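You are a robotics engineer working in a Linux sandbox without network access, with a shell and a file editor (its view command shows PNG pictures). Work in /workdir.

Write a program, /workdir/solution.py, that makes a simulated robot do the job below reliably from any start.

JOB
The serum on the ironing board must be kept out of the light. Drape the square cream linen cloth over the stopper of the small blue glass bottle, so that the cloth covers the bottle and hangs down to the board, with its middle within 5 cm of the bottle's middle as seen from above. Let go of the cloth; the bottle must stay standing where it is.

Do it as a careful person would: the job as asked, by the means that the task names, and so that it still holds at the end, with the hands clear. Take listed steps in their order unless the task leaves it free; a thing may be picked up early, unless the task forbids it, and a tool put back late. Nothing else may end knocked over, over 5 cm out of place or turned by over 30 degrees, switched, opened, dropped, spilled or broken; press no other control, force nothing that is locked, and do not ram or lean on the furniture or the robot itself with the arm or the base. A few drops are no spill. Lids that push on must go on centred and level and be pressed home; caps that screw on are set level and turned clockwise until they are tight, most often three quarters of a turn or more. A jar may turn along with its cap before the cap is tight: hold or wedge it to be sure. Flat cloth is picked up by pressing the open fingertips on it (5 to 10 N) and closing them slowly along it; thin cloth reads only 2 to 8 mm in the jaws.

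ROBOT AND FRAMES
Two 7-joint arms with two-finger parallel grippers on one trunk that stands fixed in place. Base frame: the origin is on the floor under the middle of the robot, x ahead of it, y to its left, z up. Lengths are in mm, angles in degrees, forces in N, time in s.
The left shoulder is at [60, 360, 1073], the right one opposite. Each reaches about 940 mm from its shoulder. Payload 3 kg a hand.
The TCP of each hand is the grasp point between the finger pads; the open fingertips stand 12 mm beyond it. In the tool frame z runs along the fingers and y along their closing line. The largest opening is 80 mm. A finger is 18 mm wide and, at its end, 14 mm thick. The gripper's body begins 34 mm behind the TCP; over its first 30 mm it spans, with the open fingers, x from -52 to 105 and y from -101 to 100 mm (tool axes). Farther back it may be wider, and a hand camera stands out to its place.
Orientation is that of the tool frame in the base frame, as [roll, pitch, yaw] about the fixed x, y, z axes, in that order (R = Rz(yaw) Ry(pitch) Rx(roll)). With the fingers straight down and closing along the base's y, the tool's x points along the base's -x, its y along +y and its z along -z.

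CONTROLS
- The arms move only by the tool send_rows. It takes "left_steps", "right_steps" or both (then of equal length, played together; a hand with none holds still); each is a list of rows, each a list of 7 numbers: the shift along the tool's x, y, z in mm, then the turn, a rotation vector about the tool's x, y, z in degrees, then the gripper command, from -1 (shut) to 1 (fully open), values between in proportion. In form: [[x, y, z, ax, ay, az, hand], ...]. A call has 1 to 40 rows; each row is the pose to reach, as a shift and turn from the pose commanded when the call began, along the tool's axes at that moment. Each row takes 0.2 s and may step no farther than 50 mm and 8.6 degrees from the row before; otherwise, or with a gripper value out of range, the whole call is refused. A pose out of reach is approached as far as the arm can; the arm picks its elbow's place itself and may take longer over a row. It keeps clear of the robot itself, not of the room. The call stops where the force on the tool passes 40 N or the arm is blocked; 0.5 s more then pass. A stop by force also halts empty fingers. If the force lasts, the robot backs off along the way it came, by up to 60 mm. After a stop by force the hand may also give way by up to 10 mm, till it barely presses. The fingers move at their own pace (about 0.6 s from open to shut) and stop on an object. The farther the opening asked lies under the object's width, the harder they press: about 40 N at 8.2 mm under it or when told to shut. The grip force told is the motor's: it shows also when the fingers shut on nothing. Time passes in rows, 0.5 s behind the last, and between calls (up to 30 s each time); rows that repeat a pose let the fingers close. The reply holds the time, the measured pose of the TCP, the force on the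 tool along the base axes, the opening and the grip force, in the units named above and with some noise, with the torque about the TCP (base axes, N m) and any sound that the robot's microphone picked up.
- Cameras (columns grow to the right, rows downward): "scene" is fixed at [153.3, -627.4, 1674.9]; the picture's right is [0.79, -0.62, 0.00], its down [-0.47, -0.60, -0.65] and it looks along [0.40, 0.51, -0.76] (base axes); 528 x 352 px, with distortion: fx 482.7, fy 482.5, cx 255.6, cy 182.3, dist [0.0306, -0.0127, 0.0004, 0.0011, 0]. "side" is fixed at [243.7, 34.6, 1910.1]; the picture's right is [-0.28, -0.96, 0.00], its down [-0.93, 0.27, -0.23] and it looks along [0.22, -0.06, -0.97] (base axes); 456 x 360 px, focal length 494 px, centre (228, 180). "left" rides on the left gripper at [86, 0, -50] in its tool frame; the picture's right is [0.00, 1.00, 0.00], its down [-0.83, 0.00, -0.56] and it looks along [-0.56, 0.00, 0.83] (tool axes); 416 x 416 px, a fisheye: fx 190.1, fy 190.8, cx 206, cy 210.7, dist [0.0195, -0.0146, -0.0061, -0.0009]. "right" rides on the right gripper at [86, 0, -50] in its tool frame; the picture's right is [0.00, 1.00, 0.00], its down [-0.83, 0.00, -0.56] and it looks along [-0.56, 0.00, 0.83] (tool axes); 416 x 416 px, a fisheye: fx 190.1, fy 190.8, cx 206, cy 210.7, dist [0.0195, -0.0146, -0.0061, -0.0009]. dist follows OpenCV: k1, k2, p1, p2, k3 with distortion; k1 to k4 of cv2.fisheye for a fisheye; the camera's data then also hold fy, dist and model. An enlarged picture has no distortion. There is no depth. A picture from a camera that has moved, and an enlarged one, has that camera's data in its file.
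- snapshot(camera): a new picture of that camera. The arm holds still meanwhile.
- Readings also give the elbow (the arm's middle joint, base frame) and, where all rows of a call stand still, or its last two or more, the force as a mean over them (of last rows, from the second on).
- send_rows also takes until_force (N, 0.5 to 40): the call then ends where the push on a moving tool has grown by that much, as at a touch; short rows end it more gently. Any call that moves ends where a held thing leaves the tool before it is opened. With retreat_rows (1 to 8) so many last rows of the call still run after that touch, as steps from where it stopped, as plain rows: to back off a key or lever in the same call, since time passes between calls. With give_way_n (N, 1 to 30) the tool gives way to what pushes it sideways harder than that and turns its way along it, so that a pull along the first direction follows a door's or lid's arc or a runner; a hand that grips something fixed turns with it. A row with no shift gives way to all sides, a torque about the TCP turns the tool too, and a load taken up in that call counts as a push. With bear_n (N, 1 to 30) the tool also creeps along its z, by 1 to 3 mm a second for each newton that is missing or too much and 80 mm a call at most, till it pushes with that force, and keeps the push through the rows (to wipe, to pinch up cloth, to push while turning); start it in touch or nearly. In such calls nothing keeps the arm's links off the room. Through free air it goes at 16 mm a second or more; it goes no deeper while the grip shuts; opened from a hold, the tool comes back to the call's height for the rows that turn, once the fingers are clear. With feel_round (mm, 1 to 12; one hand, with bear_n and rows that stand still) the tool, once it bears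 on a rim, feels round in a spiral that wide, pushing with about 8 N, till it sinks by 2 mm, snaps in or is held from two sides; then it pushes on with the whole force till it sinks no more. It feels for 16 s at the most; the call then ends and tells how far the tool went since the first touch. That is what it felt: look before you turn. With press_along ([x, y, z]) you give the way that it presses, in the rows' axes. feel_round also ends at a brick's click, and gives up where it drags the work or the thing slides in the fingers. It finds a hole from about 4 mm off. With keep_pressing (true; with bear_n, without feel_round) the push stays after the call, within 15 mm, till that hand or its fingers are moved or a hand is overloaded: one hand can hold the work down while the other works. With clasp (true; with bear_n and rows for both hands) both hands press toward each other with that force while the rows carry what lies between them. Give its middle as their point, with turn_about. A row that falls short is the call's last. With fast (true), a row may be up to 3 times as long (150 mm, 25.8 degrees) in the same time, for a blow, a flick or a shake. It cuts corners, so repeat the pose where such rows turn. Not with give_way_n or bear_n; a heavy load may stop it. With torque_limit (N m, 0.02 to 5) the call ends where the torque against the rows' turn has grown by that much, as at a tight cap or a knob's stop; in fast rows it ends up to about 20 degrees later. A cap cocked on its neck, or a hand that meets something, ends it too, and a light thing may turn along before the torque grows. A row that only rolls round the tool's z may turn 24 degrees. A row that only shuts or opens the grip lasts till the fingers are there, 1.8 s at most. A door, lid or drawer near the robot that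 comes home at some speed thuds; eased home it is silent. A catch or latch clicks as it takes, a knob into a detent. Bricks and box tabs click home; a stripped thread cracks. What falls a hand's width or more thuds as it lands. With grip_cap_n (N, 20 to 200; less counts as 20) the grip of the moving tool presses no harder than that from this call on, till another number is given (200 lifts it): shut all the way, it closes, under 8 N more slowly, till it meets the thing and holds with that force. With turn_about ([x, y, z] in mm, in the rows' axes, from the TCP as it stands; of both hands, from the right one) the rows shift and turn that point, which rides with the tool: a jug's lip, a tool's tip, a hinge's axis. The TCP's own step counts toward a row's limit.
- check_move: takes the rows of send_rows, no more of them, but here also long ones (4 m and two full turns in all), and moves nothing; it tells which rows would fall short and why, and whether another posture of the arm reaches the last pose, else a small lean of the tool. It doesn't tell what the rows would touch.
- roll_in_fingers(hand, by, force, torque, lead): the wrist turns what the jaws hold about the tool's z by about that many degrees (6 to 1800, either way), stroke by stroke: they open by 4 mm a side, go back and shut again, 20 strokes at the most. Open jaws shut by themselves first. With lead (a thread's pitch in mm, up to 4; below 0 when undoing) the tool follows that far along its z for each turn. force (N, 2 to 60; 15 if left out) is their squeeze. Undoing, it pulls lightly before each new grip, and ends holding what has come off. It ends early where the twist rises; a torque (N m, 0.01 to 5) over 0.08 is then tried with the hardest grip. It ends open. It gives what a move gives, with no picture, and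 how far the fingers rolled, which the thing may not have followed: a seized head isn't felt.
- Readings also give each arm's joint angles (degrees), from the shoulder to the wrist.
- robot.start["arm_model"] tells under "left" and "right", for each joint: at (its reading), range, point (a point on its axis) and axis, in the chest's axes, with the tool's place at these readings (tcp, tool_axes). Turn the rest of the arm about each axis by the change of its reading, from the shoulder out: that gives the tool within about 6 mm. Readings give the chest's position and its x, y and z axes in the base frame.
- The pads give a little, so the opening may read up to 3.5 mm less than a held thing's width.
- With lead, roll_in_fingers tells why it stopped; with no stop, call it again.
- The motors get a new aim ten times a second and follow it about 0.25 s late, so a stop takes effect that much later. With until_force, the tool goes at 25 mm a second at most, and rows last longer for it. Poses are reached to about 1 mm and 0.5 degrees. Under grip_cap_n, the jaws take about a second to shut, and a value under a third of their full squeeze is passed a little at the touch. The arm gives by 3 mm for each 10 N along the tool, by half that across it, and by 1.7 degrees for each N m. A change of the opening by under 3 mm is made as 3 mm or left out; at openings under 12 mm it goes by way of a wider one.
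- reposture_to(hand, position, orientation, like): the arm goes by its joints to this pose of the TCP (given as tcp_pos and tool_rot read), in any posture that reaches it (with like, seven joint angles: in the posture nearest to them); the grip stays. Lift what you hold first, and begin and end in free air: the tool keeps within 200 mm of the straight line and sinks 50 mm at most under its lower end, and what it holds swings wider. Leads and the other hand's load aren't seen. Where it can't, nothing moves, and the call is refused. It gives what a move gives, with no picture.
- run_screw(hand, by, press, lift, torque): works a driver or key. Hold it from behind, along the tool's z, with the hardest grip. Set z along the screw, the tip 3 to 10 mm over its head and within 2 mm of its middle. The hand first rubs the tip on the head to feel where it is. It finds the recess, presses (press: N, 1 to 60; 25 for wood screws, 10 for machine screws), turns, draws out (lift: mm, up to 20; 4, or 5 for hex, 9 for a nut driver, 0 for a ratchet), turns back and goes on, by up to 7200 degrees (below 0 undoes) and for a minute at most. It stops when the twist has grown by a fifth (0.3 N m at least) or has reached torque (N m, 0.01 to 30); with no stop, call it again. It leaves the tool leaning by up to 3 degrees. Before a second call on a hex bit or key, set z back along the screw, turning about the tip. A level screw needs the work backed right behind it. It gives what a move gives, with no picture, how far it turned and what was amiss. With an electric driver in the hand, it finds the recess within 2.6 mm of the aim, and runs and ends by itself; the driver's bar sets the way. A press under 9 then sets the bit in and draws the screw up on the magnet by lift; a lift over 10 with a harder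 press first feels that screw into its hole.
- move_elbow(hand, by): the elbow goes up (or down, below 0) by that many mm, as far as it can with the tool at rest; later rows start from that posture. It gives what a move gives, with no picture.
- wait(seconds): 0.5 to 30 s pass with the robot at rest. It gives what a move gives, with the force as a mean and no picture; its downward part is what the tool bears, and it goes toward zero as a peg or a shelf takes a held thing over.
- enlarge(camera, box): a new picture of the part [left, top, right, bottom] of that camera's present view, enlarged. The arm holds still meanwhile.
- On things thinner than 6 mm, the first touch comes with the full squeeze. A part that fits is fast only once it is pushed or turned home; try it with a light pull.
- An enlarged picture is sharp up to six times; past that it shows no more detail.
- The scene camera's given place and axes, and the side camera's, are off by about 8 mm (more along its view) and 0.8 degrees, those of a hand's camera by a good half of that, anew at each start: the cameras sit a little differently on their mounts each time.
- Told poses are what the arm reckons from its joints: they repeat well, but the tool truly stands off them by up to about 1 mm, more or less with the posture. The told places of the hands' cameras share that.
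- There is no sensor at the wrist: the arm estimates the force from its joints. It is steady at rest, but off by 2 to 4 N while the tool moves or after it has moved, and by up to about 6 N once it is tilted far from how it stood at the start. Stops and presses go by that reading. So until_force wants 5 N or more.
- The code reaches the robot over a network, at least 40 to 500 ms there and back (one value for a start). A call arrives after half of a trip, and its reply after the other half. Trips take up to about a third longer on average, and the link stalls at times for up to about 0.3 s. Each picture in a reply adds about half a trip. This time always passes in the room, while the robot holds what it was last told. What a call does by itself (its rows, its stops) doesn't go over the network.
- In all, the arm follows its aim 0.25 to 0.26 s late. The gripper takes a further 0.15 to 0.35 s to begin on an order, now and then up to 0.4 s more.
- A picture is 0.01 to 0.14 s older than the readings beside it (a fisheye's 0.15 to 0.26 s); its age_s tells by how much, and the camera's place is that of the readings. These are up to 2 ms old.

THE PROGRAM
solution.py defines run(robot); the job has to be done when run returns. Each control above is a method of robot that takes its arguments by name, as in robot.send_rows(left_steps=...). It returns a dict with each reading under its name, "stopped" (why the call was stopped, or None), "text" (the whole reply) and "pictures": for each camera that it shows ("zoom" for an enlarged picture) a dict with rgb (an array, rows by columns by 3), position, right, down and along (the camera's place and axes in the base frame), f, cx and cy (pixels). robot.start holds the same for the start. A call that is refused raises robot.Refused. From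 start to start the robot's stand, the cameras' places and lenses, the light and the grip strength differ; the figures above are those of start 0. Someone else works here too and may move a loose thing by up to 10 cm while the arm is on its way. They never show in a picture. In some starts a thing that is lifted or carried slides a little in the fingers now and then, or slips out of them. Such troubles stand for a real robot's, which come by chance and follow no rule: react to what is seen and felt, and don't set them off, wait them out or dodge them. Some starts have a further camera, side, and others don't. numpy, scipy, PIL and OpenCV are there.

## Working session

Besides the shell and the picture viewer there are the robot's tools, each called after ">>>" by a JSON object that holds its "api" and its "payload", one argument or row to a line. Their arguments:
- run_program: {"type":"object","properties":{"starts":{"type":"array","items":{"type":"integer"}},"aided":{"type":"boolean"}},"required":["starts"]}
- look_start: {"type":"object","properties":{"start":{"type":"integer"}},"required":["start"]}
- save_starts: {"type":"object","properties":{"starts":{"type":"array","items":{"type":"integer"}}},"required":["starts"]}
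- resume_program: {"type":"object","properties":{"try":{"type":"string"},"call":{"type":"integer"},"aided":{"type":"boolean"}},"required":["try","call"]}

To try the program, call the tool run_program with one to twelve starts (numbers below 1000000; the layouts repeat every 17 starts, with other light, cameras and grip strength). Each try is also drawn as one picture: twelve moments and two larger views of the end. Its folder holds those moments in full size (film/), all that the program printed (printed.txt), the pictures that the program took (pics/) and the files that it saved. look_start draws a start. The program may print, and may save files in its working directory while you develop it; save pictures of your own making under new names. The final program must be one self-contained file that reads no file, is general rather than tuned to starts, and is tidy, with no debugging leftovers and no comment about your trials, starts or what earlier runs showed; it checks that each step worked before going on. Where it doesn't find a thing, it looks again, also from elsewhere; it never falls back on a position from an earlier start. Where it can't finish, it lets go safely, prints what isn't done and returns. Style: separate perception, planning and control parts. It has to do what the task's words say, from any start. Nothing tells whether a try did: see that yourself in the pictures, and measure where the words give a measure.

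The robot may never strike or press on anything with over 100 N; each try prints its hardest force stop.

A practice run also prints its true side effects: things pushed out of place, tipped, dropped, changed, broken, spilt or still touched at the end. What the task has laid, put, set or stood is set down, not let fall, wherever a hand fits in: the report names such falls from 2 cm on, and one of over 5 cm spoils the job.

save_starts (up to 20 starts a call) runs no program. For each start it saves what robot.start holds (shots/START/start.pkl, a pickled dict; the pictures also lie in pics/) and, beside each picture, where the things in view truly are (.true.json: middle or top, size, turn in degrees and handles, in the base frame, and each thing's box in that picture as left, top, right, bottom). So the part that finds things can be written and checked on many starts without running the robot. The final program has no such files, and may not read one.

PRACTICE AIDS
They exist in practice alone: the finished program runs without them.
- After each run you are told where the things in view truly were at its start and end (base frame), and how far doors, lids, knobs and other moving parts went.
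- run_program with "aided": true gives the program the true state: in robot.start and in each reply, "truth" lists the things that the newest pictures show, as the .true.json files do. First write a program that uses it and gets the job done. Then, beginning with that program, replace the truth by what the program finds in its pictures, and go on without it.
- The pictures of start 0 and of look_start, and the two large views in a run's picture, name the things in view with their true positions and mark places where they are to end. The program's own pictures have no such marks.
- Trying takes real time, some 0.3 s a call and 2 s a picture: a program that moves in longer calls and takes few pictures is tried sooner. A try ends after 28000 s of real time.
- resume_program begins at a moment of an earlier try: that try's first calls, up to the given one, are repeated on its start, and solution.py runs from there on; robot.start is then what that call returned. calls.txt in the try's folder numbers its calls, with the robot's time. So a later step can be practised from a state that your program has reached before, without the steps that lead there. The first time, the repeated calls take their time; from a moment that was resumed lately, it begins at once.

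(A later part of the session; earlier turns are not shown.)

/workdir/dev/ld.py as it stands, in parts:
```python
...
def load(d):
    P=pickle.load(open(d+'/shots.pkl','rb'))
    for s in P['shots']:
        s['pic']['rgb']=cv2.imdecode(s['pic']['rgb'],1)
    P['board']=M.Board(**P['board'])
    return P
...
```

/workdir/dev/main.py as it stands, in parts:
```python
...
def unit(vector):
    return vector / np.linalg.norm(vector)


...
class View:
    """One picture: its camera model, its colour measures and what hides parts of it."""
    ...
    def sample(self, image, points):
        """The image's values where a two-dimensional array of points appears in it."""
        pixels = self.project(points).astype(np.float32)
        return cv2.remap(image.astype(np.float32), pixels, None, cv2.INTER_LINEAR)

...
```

>>> {"api": "run_program", "payload": {
  "starts": [1000,1001,1002,2517,4831,17092,58204,123456,304977,555001,782310,999983]
}}

```text
start 1000: the program ran to its end; ended at 67 s after 44 calls; force stops 0; side effects: none; picture: runs/029_start1000/film.png
truly, at the start (base frame, mm): linen guest cloth middle [580.0, -137.0, 880.0], its own corners [[720.0, -277.0, 880.0], [720.0, 3.0, 880.0], [440.0, 3.0, 880.0], [440.0, -277.0, 880.0]], 100% lying open; ironing board top top [580.0, -137.0, 879.0], turned -90.0 degrees; serum cap middle [540.0, 100.0, 938.0], turned 90.0 degrees; iron heat dial middle [565.0, 309.0, 939.0], turned to 0.0 degrees (shut 0.0, open 270.0); serum bottle middle [540.0, 100.0, 901.0], turned 90.0 degrees; iron middle [580.0, 309.0, 936.0], turned -180.0 degrees; deodorant cap middle [610.0, -430.0, 969.0], turned 90.0 degrees; ironing board middle [580.0, -249.0, 439.0], turned -90.0 degrees; deodorant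 stick middle [610.0, -430.0, 919.0], turned 90.0 degrees
truly, at the end (base frame, mm): linen guest cloth middle [536.0, 103.0, 907.0], its own corners [[651.0, -17.0, 880.0], [570.0, 188.0, 880.0], [462.0, 200.0, 880.0], [465.0, -31.0, 880.0]], 58% lying open; ironing board top top [580.0, -137.0, 879.0], turned -90.0 degrees; serum cap middle [540.0, 100.0, 938.0], turned 90.0 degrees; deodorant cap middle [610.0, -430.0, 969.0], turned 90.0 degrees; serum bottle middle [540.0, 100.0, 901.0], turned 90.0 degrees; iron heat dial middle [565.0, 309.0, 939.0], turned to 0.0 degrees (shut 0.0, open 270.0); deodorant stick middle [610.0, -430.0, 919.0], turned 90.0 degrees; iron middle [580.0, 309.0, 936.0], turned -180.0 degrees; ironing board middle [580.0, -249.0, 439.0], turned -90.0 degrees
truly, parts that move: iron heat dial turns from 0 (shut) to 270 (open) degrees: 0 at the start, 0 to 0 on the way, 0 at the end
Done: the cloth covers the bottle.

start 1001: the program ran to its end; ended at 69 s after 44 calls; force stops 0; side effects: none; picture: runs/029_start1001/film.png
truly, at the start (base frame, mm): linen guest cloth middle [530.0, -137.0, 880.0], its own corners [[670.0, -277.0, 880.0], [670.0, 3.0, 880.0], [390.0, 3.0, 880.0], [390.0, -277.0, 880.0]], 100% lying open; ironing board top top [530.0, -137.0, 879.0], turned -90.0 degrees; iron heat dial middle [515.0, 309.0, 939.0], turned to 0.0 degrees (shut 0.0, open 270.0); serum cap middle [490.0, 100.0, 938.0], turned 90.0 degrees; iron middle [530.0, 309.0, 936.0], turned -180.0 degrees; serum bottle middle [490.0, 100.0, 901.0], turned 90.0 degrees; deodorant cap middle [560.0, -430.0, 969.0], turned 90.0 degrees; deodorant stick middle [560.0, -430.0, 919.0], turned 90.0 degrees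; ironing board middle [530.0, -249.0, 439.0], turned -90.0 degrees; iron plug middle [937.0, 309.0, 920.0], turned -90.0 degrees
truly, at the end (base frame, mm): linen guest cloth middle [485.0, 101.0, 904.0], its own corners [[610.0, -4.0, 880.0], [502.0, 224.0, 884.0], [409.0, 203.0, 880.0], [417.0, -42.0, 880.0]], 62% lying open; ironing board top top [530.0, -137.0, 879.0], turned -90.0 degrees; serum cap middle [490.0, 100.0, 938.0], turned 90.0 degrees; deodorant cap middle [560.0, -430.0, 969.0], turned 90.0 degrees; serum bottle middle [490.0, 100.0, 901.0], turned 90.0 degrees; iron heat dial middle [515.0, 309.0, 939.0], turned to 0.0 degrees (shut 0.0, open 270.0); deodorant stick middle [560.0, -430.0, 919.0], turned 90.0 degrees; iron middle [530.0, 309.0, 936.0], turned -180.0 degrees; ironing board middle [530.0, -249.0, 439.0], turned -90.0 degrees
truly, parts that move: iron heat dial turns from 0 (shut) to 270 (open) degrees: 0 at the start, 0 to 0 on the way, 0 at the end
Done: the cloth covers the bottle.

start 1002: the program ran to its end; ended at 73 s after 46 calls; force stops 0; side effects: none; picture: runs/029_start1002/film.png
truly, at the start (base frame, mm): linen guest cloth middle [580.0, -137.0, 880.0], its own corners [[720.0, -277.0, 880.0], [720.0, 3.0, 880.0], [440.0, 3.0, 880.0], [440.0, -277.0, 880.0]], 100% lying open; ironing board top top [580.0, -137.0, 879.0], turned -90.0 degrees; serum cap middle [540.0, 100.0, 938.0], turned 90.0 degrees; deodorant cap middle [610.0, -430.0, 969.0], turned 90.0 degrees; iron heat dial middle [565.0, 309.0, 939.0], turned to 0.0 degrees (shut 0.0, open 270.0); serum bottle middle [540.0, 100.0, 901.0], turned 90.0 degrees; deodorant stick middle [610.0, -430.0, 919.0], turned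 90.0 degrees; iron middle [580.0, 309.0, 936.0], turned -180.0 degrees; ironing board middle [580.0, -249.0, 439.0], turned -90.0 degrees
truly, at the end (base frame, mm): linen guest cloth middle [546.0, 112.0, 906.0], its own corners [[684.0, 13.0, 880.0], [534.0, 214.0, 881.0], [525.0, 215.0, 880.0], [453.0, -26.0, 881.0]], 60% lying open; ironing board top top [580.0, -137.0, 879.0], turned -90.0 degrees; serum cap middle [540.0, 100.0, 938.0], turned 90.0 degrees; deodorant cap middle [610.0, -430.0, 969.0], turned 90.0 degrees; iron heat dial middle [565.0, 309.0, 939.0], turned to 0.0 degrees (shut 0.0, open 270.0); serum bottle middle [540.0, 100.0, 901.0], turned 90.0 degrees; deodorant stick middle [610.0, -430.0, 919.0], turned 90.0 degrees; iron middle [580.0, 309.0, 936.0], turned -180.0 degrees; ironing board middle [580.0, -249.0, 439.0], turned -90.0 degrees
truly, parts that move: iron heat dial turns from 0 (shut) to 270 (open) degrees: 0 at the start, 0 to 0 on the way, 0 at the end
Done: the cloth covers the bottle.

start 2517: the program ran to its end; ended at 54 s after 44 calls; force stops 0; side effects: none; picture: runs/029_start2517/film.png
truly, at the start (base frame, mm): linen guest cloth middle [530.0, -137.0, 880.0], its own corners [[670.0, -277.0, 880.0], [670.0, 3.0, 880.0], [390.0, 3.0, 880.0], [390.0, -277.0, 880.0]], 100% lying open; ironing board top top [530.0, -137.0, 879.0], turned -90.0 degrees; iron heat dial middle [515.0, 309.0, 939.0], turned to 0.0 degrees (shut 0.0, open 270.0); serum cap middle [490.0, 100.0, 938.0], turned 90.0 degrees; serum bottle middle [490.0, 100.0, 901.0], turned 90.0 degrees; iron middle [530.0, 309.0, 936.0], turned -180.0 degrees; deodorant cap middle [560.0, -430.0, 969.0], turned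 90.0 degrees; ironing board middle [530.0, -249.0, 439.0], turned -90.0 degrees; deodorant stick middle [560.0, -430.0, 919.0], turned 90.0 degrees
truly, at the end (base frame, mm): linen guest cloth middle [489.0, 98.0, 904.0], its own corners [[621.0, 2.0, 880.0], [574.0, 174.0, 880.0], [394.0, 196.0, 880.0], [427.0, -42.0, 880.0]], 60% lying open; ironing board top top [530.0, -137.0, 879.0], turned -90.0 degrees; serum cap middle [490.0, 100.0, 938.0], turned 90.0 degrees; deodorant cap middle [560.0, -430.0, 969.0], turned 90.0 degrees; serum bottle middle [490.0, 100.0, 901.0], turned 90.0 degrees; iron heat dial middle [515.0, 309.0, 939.0], turned to 0.0 degrees (shut 0.0, open 270.0); deodorant stick middle [560.0, -430.0, 919.0], turned 90.0 degrees; iron middle [530.0, 309.0, 936.0], turned -180.0 degrees; ironing board middle [530.0, -249.0, 439.0], turned -90.0 degrees
truly, parts that move: iron heat dial turns from 0 (shut) to 270 (open) degrees: 0 at the start, 0 to 0 on the way, 0 at the end
Done: the cloth covers the bottle.

start 4831: the program ran to its end; ended at 67 s after 46 calls; force stops 0; side effects: none; picture: runs/029_start4831/film.png
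truly, at the start (base frame, mm): linen guest cloth middle [530.0, -88.0, 880.0], its own corners [[670.0, -227.0, 880.0], [670.0, 52.0, 880.0], [390.0, 53.0, 880.0], [390.0, -227.0, 880.0]], 100% lying open; ironing board top top [530.0, -87.0, 879.0], turned -90.0 degrees; iron heat dial middle [515.0, 359.0, 939.0], turned to 0.0 degrees (shut 0.0, open 270.0); serum cap middle [490.0, 150.0, 938.0], turned 90.0 degrees; iron middle [530.0, 359.0, 936.0], turned -180.0 degrees; serum bottle middle [490.0, 150.0, 901.0], turned 90.0 degrees; deodorant cap middle [560.0, -380.0, 969.0], turned 90.0 degrees; deodorant stick middle [560.0, -380.0, 919.0], turned 90.0 degrees; ironing board middle [530.0, -200.0, 439.0], turned -90.0 degrees; iron plug middle [938.0, 359.0, 920.0], turned -90.0 degrees
truly, at the end (base frame, mm): linen guest cloth middle [491.0, 156.0, 904.0], its own corners [[639.0, 68.0, 881.0], [469.0, 225.0, 880.0], [425.0, 294.0, 880.0], [399.0, 18.0, 881.0]], 57% lying open; ironing board top top [530.0, -88.0, 879.0], turned -90.0 degrees; serum cap middle [490.0, 150.0, 938.0], turned 90.0 degrees; deodorant cap middle [560.0, -380.0, 969.0], turned 90.0 degrees; serum bottle middle [490.0, 150.0, 901.0], turned 90.0 degrees; iron heat dial middle [515.0, 359.0, 939.0], turned to 0.0 degrees (shut 0.0, open 270.0); deodorant stick middle [560.0, -380.0, 919.0], turned 90.0 degrees; iron middle [530.0, 359.0, 936.0], turned -180.0 degrees; ironing board middle [530.0, -200.0, 439.0], turned -90.0 degrees
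truly, parts that move: iron heat dial turns from 0 (shut) to 270 (open) degrees: 0 at the start, 0 to 0 on the way, 0 at the end
Done: the cloth covers the bottle.

start 17092: the program ran to its end; ended at 62 s after 44 calls; force stops 0; side effects: none; picture: runs/029_start17092/film.png
truly, at the start (base frame, mm): linen guest cloth middle [530.0, -137.0, 880.0], its own corners [[670.0, -277.0, 880.0], [670.0, 3.0, 880.0], [390.0, 3.0, 880.0], [390.0, -277.0, 880.0]], 100% lying open; ironing board top top [530.0, -137.0, 879.0], turned -90.0 degrees; iron heat dial middle [515.0, 309.0, 939.0], turned to 0.0 degrees (shut 0.0, open 270.0); iron middle [530.0, 309.0, 936.0], turned -180.0 degrees; deodorant cap middle [560.0, -430.0, 969.0], turned 90.0 degrees; serum cap middle [490.0, 100.0, 938.0], turned 90.0 degrees; deodorant stick middle [560.0, -430.0, 919.0], turned 90.0 degrees; serum bottle middle [490.0, 100.0, 901.0], turned 90.0 degrees; ironing board middle [530.0, -249.0, 439.0], turned -90.0 degrees; iron plug middle [937.0, 309.0, 920.0], turned -90.0 degrees; blouse on a hanger middle [560.0, -116.0, 1545.0], turned 91.0 degrees; t-shirt on a hanger middle [623.0, -107.0, 1496.0], turned 89.0 degrees
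truly, at the end (base frame, mm): linen guest cloth middle [490.0, 105.0, 905.0], its own corners [[621.0, -4.0, 880.0], [519.0, 192.0, 880.0], [364.0, 183.0, 880.0], [429.0, -36.0, 880.0]], 63% lying open; ironing board top top [530.0, -137.0, 879.0], turned -90.0 degrees; serum cap middle [490.0, 100.0, 938.0], turned 90.0 degrees; deodorant cap middle [560.0, -430.0, 969.0], turned 90.0 degrees; serum bottle middle [490.0, 100.0, 901.0], turned 90.0 degrees; iron heat dial middle [515.0, 309.0, 939.0], turned to 0.0 degrees (shut 0.0, open 270.0); deodorant stick middle [560.0, -430.0, 919.0], turned 90.0 degrees; iron middle [530.0, 309.0, 936.0], turned -180.0 degrees; ironing board middle [530.0, -249.0, 439.0], turned -90.0 degrees
truly, parts that move: iron heat dial turns from 0 (shut) to 270 (open) degrees: 0 at the start, 0 to 0 on the way, 0 at the end
Done: the cloth covers the bottle.

start 58204: the program ran to its end; ended at 58 s after 44 calls; force stops 0; side effects: none; picture: runs/029_start58204/film.png
truly, at the start (base frame, mm): linen guest cloth middle [530.0, -138.0, 880.0], its own corners [[670.0, -277.0, 880.0], [670.0, 2.0, 880.0], [390.0, 3.0, 880.0], [390.0, -277.0, 880.0]], 100% lying open; ironing board top top [530.0, -137.0, 879.0], turned -90.0 degrees; iron heat dial middle [515.0, 309.0, 939.0], turned to 0.0 degrees (shut 0.0, open 270.0); serum cap middle [490.0, 100.0, 938.0], turned 90.0 degrees; iron middle [530.0, 309.0, 936.0], turned -180.0 degrees; serum bottle middle [490.0, 100.0, 901.0], turned 90.0 degrees; deodorant cap middle [560.0, -430.0, 969.0], turned 90.0 degrees; deodorant stick middle [560.0, -430.0, 919.0], turned 90.0 degrees; ironing board middle [530.0, -250.0, 439.0], turned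 -90.0 degrees
truly, at the end (base frame, mm): linen guest cloth middle [496.0, 107.0, 905.0], its own corners [[632.0, 8.0, 880.0], [480.0, 208.0, 885.0], [461.0, 187.0, 880.0], [437.0, -33.0, 880.0]], 58% lying open; ironing board top top [530.0, -137.0, 879.0], turned -90.0 degrees; serum cap middle [490.0, 100.0, 938.0], turned 90.0 degrees; deodorant cap middle [560.0, -430.0, 969.0], turned 90.0 degrees; iron heat dial middle [515.0, 309.0, 939.0], turned to 0.0 degrees (shut 0.0, open 270.0); serum bottle middle [490.0, 100.0, 901.0], turned 90.0 degrees; deodorant stick middle [560.0, -430.0, 919.0], turned 90.0 degrees; iron middle [530.0, 309.0, 936.0], turned -180.0 degrees; ironing board middle [530.0, -250.0, 439.0], turned -90.0 degrees
truly, parts that move: iron heat dial turns from 0 (shut) to 270 (open) degrees: 0 at the start, 0 to 0 on the way, 0 at the end
Done: the cloth covers the bottle.

start 123456: the program ran to its end; ended at 65 s after 44 calls; force stops 0; side effects: none; picture: runs/029_start123456/film.png
truly, at the start (base frame, mm): linen guest cloth middle [580.0, -137.0, 880.0], its own corners [[720.0, -277.0, 880.0], [720.0, 3.0, 880.0], [440.0, 3.0, 880.0], [440.0, -277.0, 880.0]], 100% lying open; ironing board top top [580.0, -137.0, 879.0], turned -90.0 degrees; iron heat dial middle [565.0, 309.0, 939.0], turned to 0.0 degrees (shut 0.0, open 270.0); iron middle [580.0, 309.0, 936.0], turned -180.0 degrees; deodorant cap middle [610.0, -430.0, 969.0], turned 90.0 degrees; serum cap middle [540.0, 100.0, 938.0], turned 90.0 degrees; deodorant stick middle [610.0, -430.0, 919.0], turned 90.0 degrees; serum bottle middle [540.0, 100.0, 901.0], turned 90.0 degrees; ironing board middle [580.0, -249.0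, 439.0], turned -90.0 degrees; iron plug middle [987.0, 309.0, 920.0], turned -90.0 degrees
truly, at the end (base frame, mm): linen guest cloth middle [547.0, 110.0, 901.0], its own corners [[684.0, 22.0, 880.0], [543.0, 231.0, 880.0], [470.0, 174.0, 880.0], [489.0, -42.0, 880.0]], 65% lying open; ironing board top top [580.0, -137.0, 879.0], turned -90.0 degrees; deodorant cap middle [610.0, -430.0, 969.0], turned 90.0 degrees; serum cap middle [540.0, 100.0, 938.0], turned 90.0 degrees; serum bottle middle [540.0, 100.0, 901.0], turned 90.0 degrees; iron heat dial middle [565.0, 309.0, 939.0], turned to 0.0 degrees (shut 0.0, open 270.0); deodorant stick middle [610.0, -430.0, 919.0], turned 90.0 degrees; iron middle [580.0, 309.0, 936.0], turned -180.0 degrees; ironing board middle [580.0, -249.0, 439.0], turned -90.0 degrees
truly, parts that move: iron heat dial turns from 0 (shut) to 270 (open) degrees: 0 at the start, 0 to 0 on the way, 0 at the end
Done: the cloth covers the bottle.

start 304977: the program ran to its end; ended at 57 s after 45 calls; force stops 0; side effects: none; picture: runs/029_start304977/film.png
truly, at the start (base frame, mm): linen guest cloth middle [580.0, -138.0, 880.0], its own corners [[720.0, -277.0, 880.0], [720.0, 2.0, 880.0], [440.0, 3.0, 880.0], [440.0, -277.0, 880.0]], 100% lying open; ironing board top top [580.0, -137.0, 879.0], turned -90.0 degrees; serum cap middle [540.0, 100.0, 938.0], turned 90.0 degrees; deodorant cap middle [610.0, -430.0, 969.0], turned 90.0 degrees; serum bottle middle [540.0, 100.0, 901.0], turned 90.0 degrees; deodorant stick middle [610.0, -430.0, 919.0], turned 90.0 degrees; iron heat dial middle [565.0, 309.0, 939.0], turned to 0.0 degrees (shut 0.0, open 270.0); iron middle [580.0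, 309.0, 936.0], turned -180.0 degrees; ironing board middle [580.0, -250.0, 439.0], turned -90.0 degrees
truly, at the end (base frame, mm): linen guest cloth middle [542.0, 103.0, 903.0], its own corners [[679.0, 2.0, 880.0], [551.0, 174.0, 881.0], [432.0, 202.0, 880.0], [472.0, -29.0, 880.0]], 56% lying open; ironing board top top [580.0, -137.0, 879.0], turned -90.0 degrees; serum cap middle [540.0, 100.0, 938.0], turned 90.0 degrees; deodorant cap middle [610.0, -430.0, 969.0], turned 90.0 degrees; serum bottle middle [540.0, 100.0, 901.0], turned 90.0 degrees; iron heat dial middle [565.0, 309.0, 939.0], turned to 0.0 degrees (shut 0.0, open 270.0); deodorant stick middle [610.0, -430.0, 919.0], turned 90.0 degrees; iron middle [580.0, 309.0, 936.0], turned -180.0 degrees; ironing board middle [580.0, -250.0, 439.0], turned -90.0 degrees
truly, parts that move: iron heat dial turns from 0 (shut) to 270 (open) degrees: 0 at the start, 0 to 0 on the way, 0 at the end
Done: the cloth covers the bottle.

start 555001: the program ran to its end; ended at 64 s after 44 calls; force stops 0; side effects: none; picture: runs/029_start555001/film.png
truly, at the start (base frame, mm): linen guest cloth middle [580.0, -138.0, 880.0], its own corners [[720.0, -277.0, 880.0], [720.0, 2.0, 880.0], [440.0, 3.0, 880.0], [440.0, -277.0, 880.0]], 100% lying open; ironing board top top [580.0, -137.0, 879.0], turned -90.0 degrees; iron heat dial middle [565.0, 309.0, 939.0], turned to 0.0 degrees (shut 0.0, open 270.0); serum cap middle [540.0, 100.0, 938.0], turned 90.0 degrees; iron middle [580.0, 309.0, 936.0], turned -180.0 degrees; serum bottle middle [540.0, 100.0, 901.0], turned 90.0 degrees; deodorant cap middle [610.0, -430.0, 969.0], turned 90.0 degrees; ironing board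 middle [580.0, -250.0, 439.0], turned -90.0 degrees; deodorant stick middle [610.0, -430.0, 919.0], turned 90.0 degrees
truly, at the end (base frame, mm): linen guest cloth middle [538.0, 106.0, 903.0], its own corners [[653.0, -8.0, 880.0], [560.0, 138.0, 880.0], [506.0, 204.0, 886.0], [449.0, -27.0, 880.0]], 61% lying open; ironing board top top [580.0, -137.0, 879.0], turned -90.0 degrees; serum cap middle [540.0, 100.0, 938.0], turned 90.0 degrees; deodorant cap middle [610.0, -430.0, 969.0], turned 90.0 degrees; serum bottle middle [540.0, 100.0, 901.0], turned 90.0 degrees; iron heat dial middle [565.0, 309.0, 939.0], turned to 0.0 degrees (shut 0.0, open 270.0); deodorant stick middle [610.0, -430.0, 919.0], turned 90.0 degrees; iron middle [580.0, 309.0, 936.0], turned -180.0 degrees; ironing board middle [580.0, -250.0, 439.0], turned -90.0 degrees
truly, parts that move: iron heat dial turns from 0 (shut) to 270 (open) degrees: 0 at the start, 0 to 0 on the way, 0 at the end
Done: the cloth covers the bottle.

start 782310: the program ran to its end; ended at 58 s after 44 calls; force stops 0; side effects: none; picture: runs/029_start782310/film.png
truly, at the start (base frame, mm): linen guest cloth middle [530.0, -137.0, 880.0], its own corners [[670.0, -277.0, 880.0], [670.0, 3.0, 880.0], [390.0, 3.0, 880.0], [390.0, -277.0, 880.0]], 100% lying open; ironing board top top [530.0, -137.0, 879.0], turned -90.0 degrees; deodorant cap middle [560.0, -430.0, 969.0], turned 90.0 degrees; serum cap middle [490.0, 100.0, 938.0], turned 90.0 degrees; iron heat dial middle [515.0, 309.0, 939.0], turned to 0.0 degrees (shut 0.0, open 270.0); deodorant stick middle [560.0, -430.0, 919.0], turned 90.0 degrees; serum bottle middle [490.0, 100.0, 901.0], turned 90.0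 degrees; ironing board middle [530.0, -249.0, 439.0], turned -90.0 degrees; iron middle [530.0, 309.0, 936.0], turned -180.0 degrees
truly, at the end (base frame, mm): linen guest cloth middle [490.0, 103.0, 902.0], its own corners [[619.0, -6.0, 880.0], [520.0, 194.0, 880.0], [393.0, 202.0, 880.0], [431.0, -37.0, 880.0]], 61% lying open; ironing board top top [530.0, -137.0, 879.0], turned -90.0 degrees; serum cap middle [490.0, 100.0, 938.0], turned 90.0 degrees; deodorant cap middle [560.0, -430.0, 969.0], turned 90.0 degrees; serum bottle middle [490.0, 100.0, 901.0], turned 90.0 degrees; iron heat dial middle [515.0, 309.0, 939.0], turned to 0.0 degrees (shut 0.0, open 270.0); deodorant stick middle [560.0, -430.0, 919.0], turned 90.0 degrees; iron middle [530.0, 309.0, 936.0], turned -180.0 degrees; ironing board middle [530.0, -249.0, 439.0], turned -90.0 degrees
truly, parts that move: iron heat dial turns from 0 (shut) to 270 (open) degrees: 0 at the start, 0 to 0 on the way, 0 at the end
Done: the cloth covers the bottle.

start 999983: the program ran to its end; ended at 63 s after 44 calls; force stops 0; side effects: none; picture: runs/029_start999983/film.png
truly, at the start (base frame, mm): linen guest cloth middle [530.0, -88.0, 880.0], its own corners [[670.0, -227.0, 880.0], [670.0, 52.0, 880.0], [390.0, 53.0, 880.0], [390.0, -227.0, 880.0]], 100% lying open; ironing board top top [530.0, -87.0, 879.0], turned -90.0 degrees; iron heat dial middle [515.0, 359.0, 939.0], turned to 0.0 degrees (shut 0.0, open 270.0); iron middle [530.0, 359.0, 936.0], turned -180.0 degrees; serum cap middle [490.0, 150.0, 938.0], turned 90.0 degrees; serum bottle middle [490.0, 150.0, 901.0], turned 90.0 degrees; deodorant cap middle [560.0, -380.0, 969.0], turned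 90.0 degrees; ironing board middle [530.0, -200.0, 439.0], turned -90.0 degrees; deodorant stick middle [560.0, -380.0, 919.0], turned 90.0 degrees
truly, at the end (base frame, mm): linen guest cloth middle [488.0, 151.0, 903.0], its own corners [[618.0, 46.0, 880.0], [505.0, 255.0, 880.0], [370.0, 191.0, 880.0], [421.0, 21.0, 880.0]], 57% lying open; ironing board top top [530.0, -87.0, 879.0], turned -90.0 degrees; serum cap middle [490.0, 150.0, 938.0], turned 90.0 degrees; deodorant cap middle [560.0, -380.0, 969.0], turned 90.0 degrees; serum bottle middle [490.0, 150.0, 901.0], turned 90.0 degrees; iron heat dial middle [515.0, 359.0, 939.0], turned to 0.0 degrees (shut 0.0, open 270.0); deodorant stick middle [560.0, -380.0, 919.0], turned 90.0 degrees; iron middle [530.0, 359.0, 936.0], turned -180.0 degrees; ironing board middle [530.0, -200.0, 439.0], turned -90.0 degrees
truly, parts that move: iron heat dial turns from 0 (shut) to 270 (open) degrees: 0 at the start, 0 to 0 on the way, 0 at the end
Done: the cloth covers the bottle.
```

```bash
cd /workdir && ls runs/029_start1000/pics | tail -8; cat runs/029_start1000/pics/$(ls runs/029_start1000/pics | grep json | tail -1) | head -c 500; echo; cat > dev/fin.py <<'EOF'
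import sys,glob,json; sys.path.insert(0,'dev')
import numpy as np,cv2
from PIL import Image
R={1000:(536,103,540,100),1001:(485,101,490,100),1002:(546,112,540,100),2517:(489,98,490,100),4831:(491,156,490,150),17092:(490,105,490,100),58204:(496,107,490,100),123456:(547,110,540,100),304977:(542,103,540,100),555001:(538,106,540,100),782310:(490,103,490,100),999983:(488,151,490,150)}
print({k:round(float(np.hypot(v[0]-v[2],v[1]-v[3])),1) for k,v in R.items()})
import main as M
M.arm_capsules=lambda *a:[]
tiles=[]
for s,v in R.items():
    T=np.array([v[2],v[3],905.]); row=[]
    for f in sorted(glob.glob(f'runs/029_start{s}/pics/*.png'))[-4:]:
        j=json.load(open(f[:-3]+'json')); j=j.get('camera',j) if isinstance(j.get('camera'),dict) else j
        rgb=np.array(Image.open(f).convert('RGB')); w=M.View('left',dict(j,rgb=rgb),{})
        a=M.unit(T-w.origin); rt=M.unit(np.cross(a,(0,0,1))); dn=np.cross(a,rt)
        g=np.stack(np.meshgrid(np.linspace(-190,190,180),np.linspace(-150,150,142)),-1)
        pts=T+g[...,:1]*rt+g[...,1:]*dn
        row.append(np.stack([w.sample(rgb[...,k],pts) for k in (2,1,0)],-1).astype(np.uint8))
    im=np.hstack(row).copy(); cv2.putText(im,str(s),(2,12),0,0.45,(0,255,255),1); tiles.append(im)
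cv2.imwrite('/tmp/a.png',np.vstack([np.hstack(tiles[i:i+2]) for i in range(0,12,2)]))
EOF
python3 dev/fin.py; cmp solution.py runs/029_start1000/solution.py && echo same
```

```text
047_right.json
047_right.png
048_left.json
048_left.png
051_left.json
051_left.png
053_left.json
053_left.png
{"position": [411.6, 314.6, 1132.8], "right": [0.866, 0.5, -0.0026], "down": [0.3274, -0.5631, 0.7587], "along": [0.3779, -0.6579, -0.6514], "f": 190.1, "cx": 206.0, "cy": 210.7, "fy": 190.8, "dist": [0.0195, -0.0146, -0.0061, -0.0009], "model": "fisheye", "age_s": 0.232}
{1000: 5.0, 1001: 5.1, 1002: 13.4, 2517: 2.2, 4831: 6.1, 17092: 5.0, 58204: 9.2, 123456: 12.2, 304977: 3.6, 555001: 6.3, 782310: 3.0, 999983: 2.2}
same
```

View /tmp/a.png

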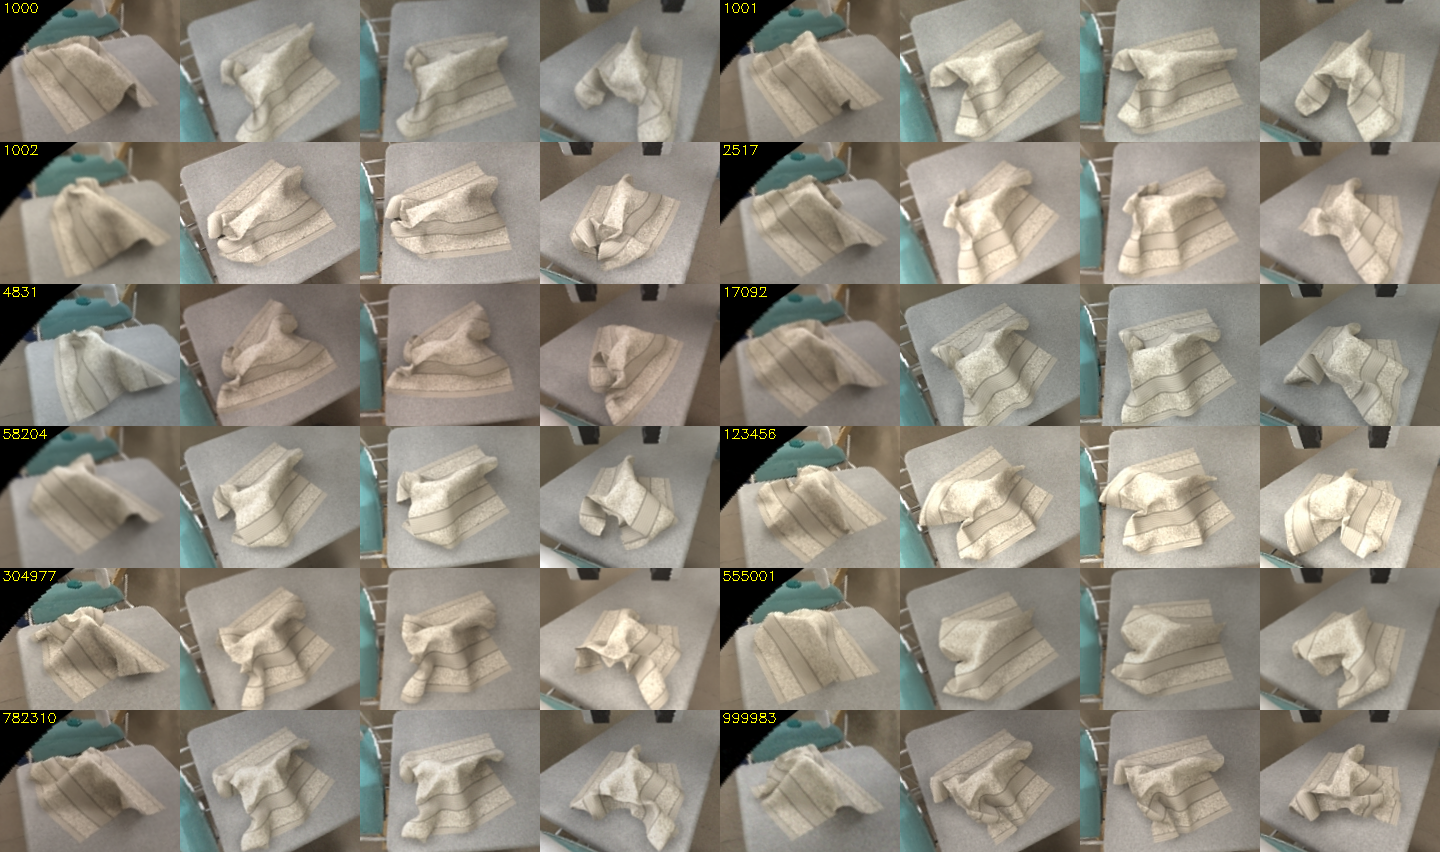

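View /workdir/runs/029_start1002/film.png

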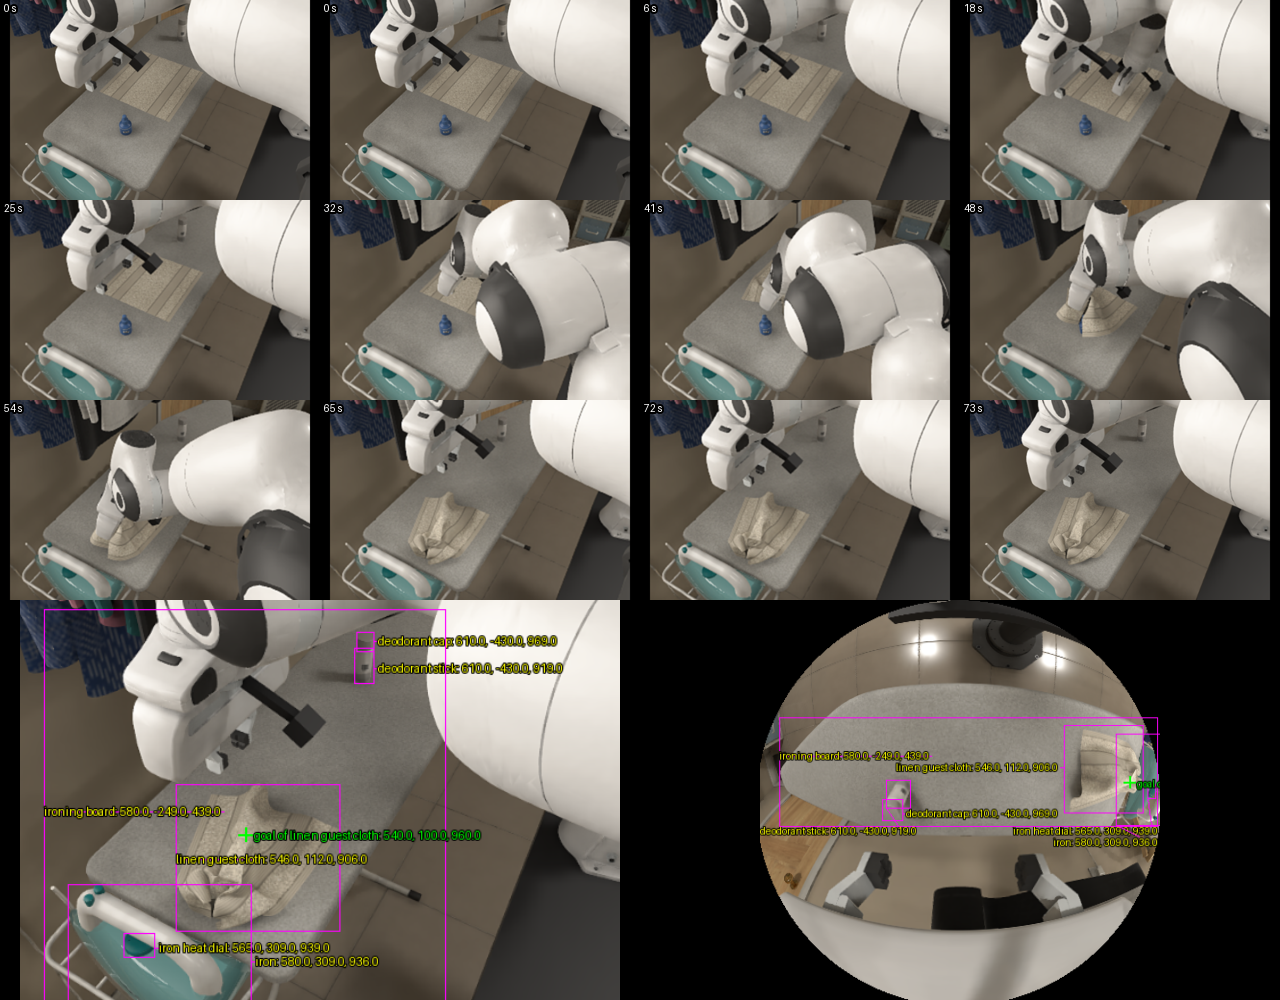

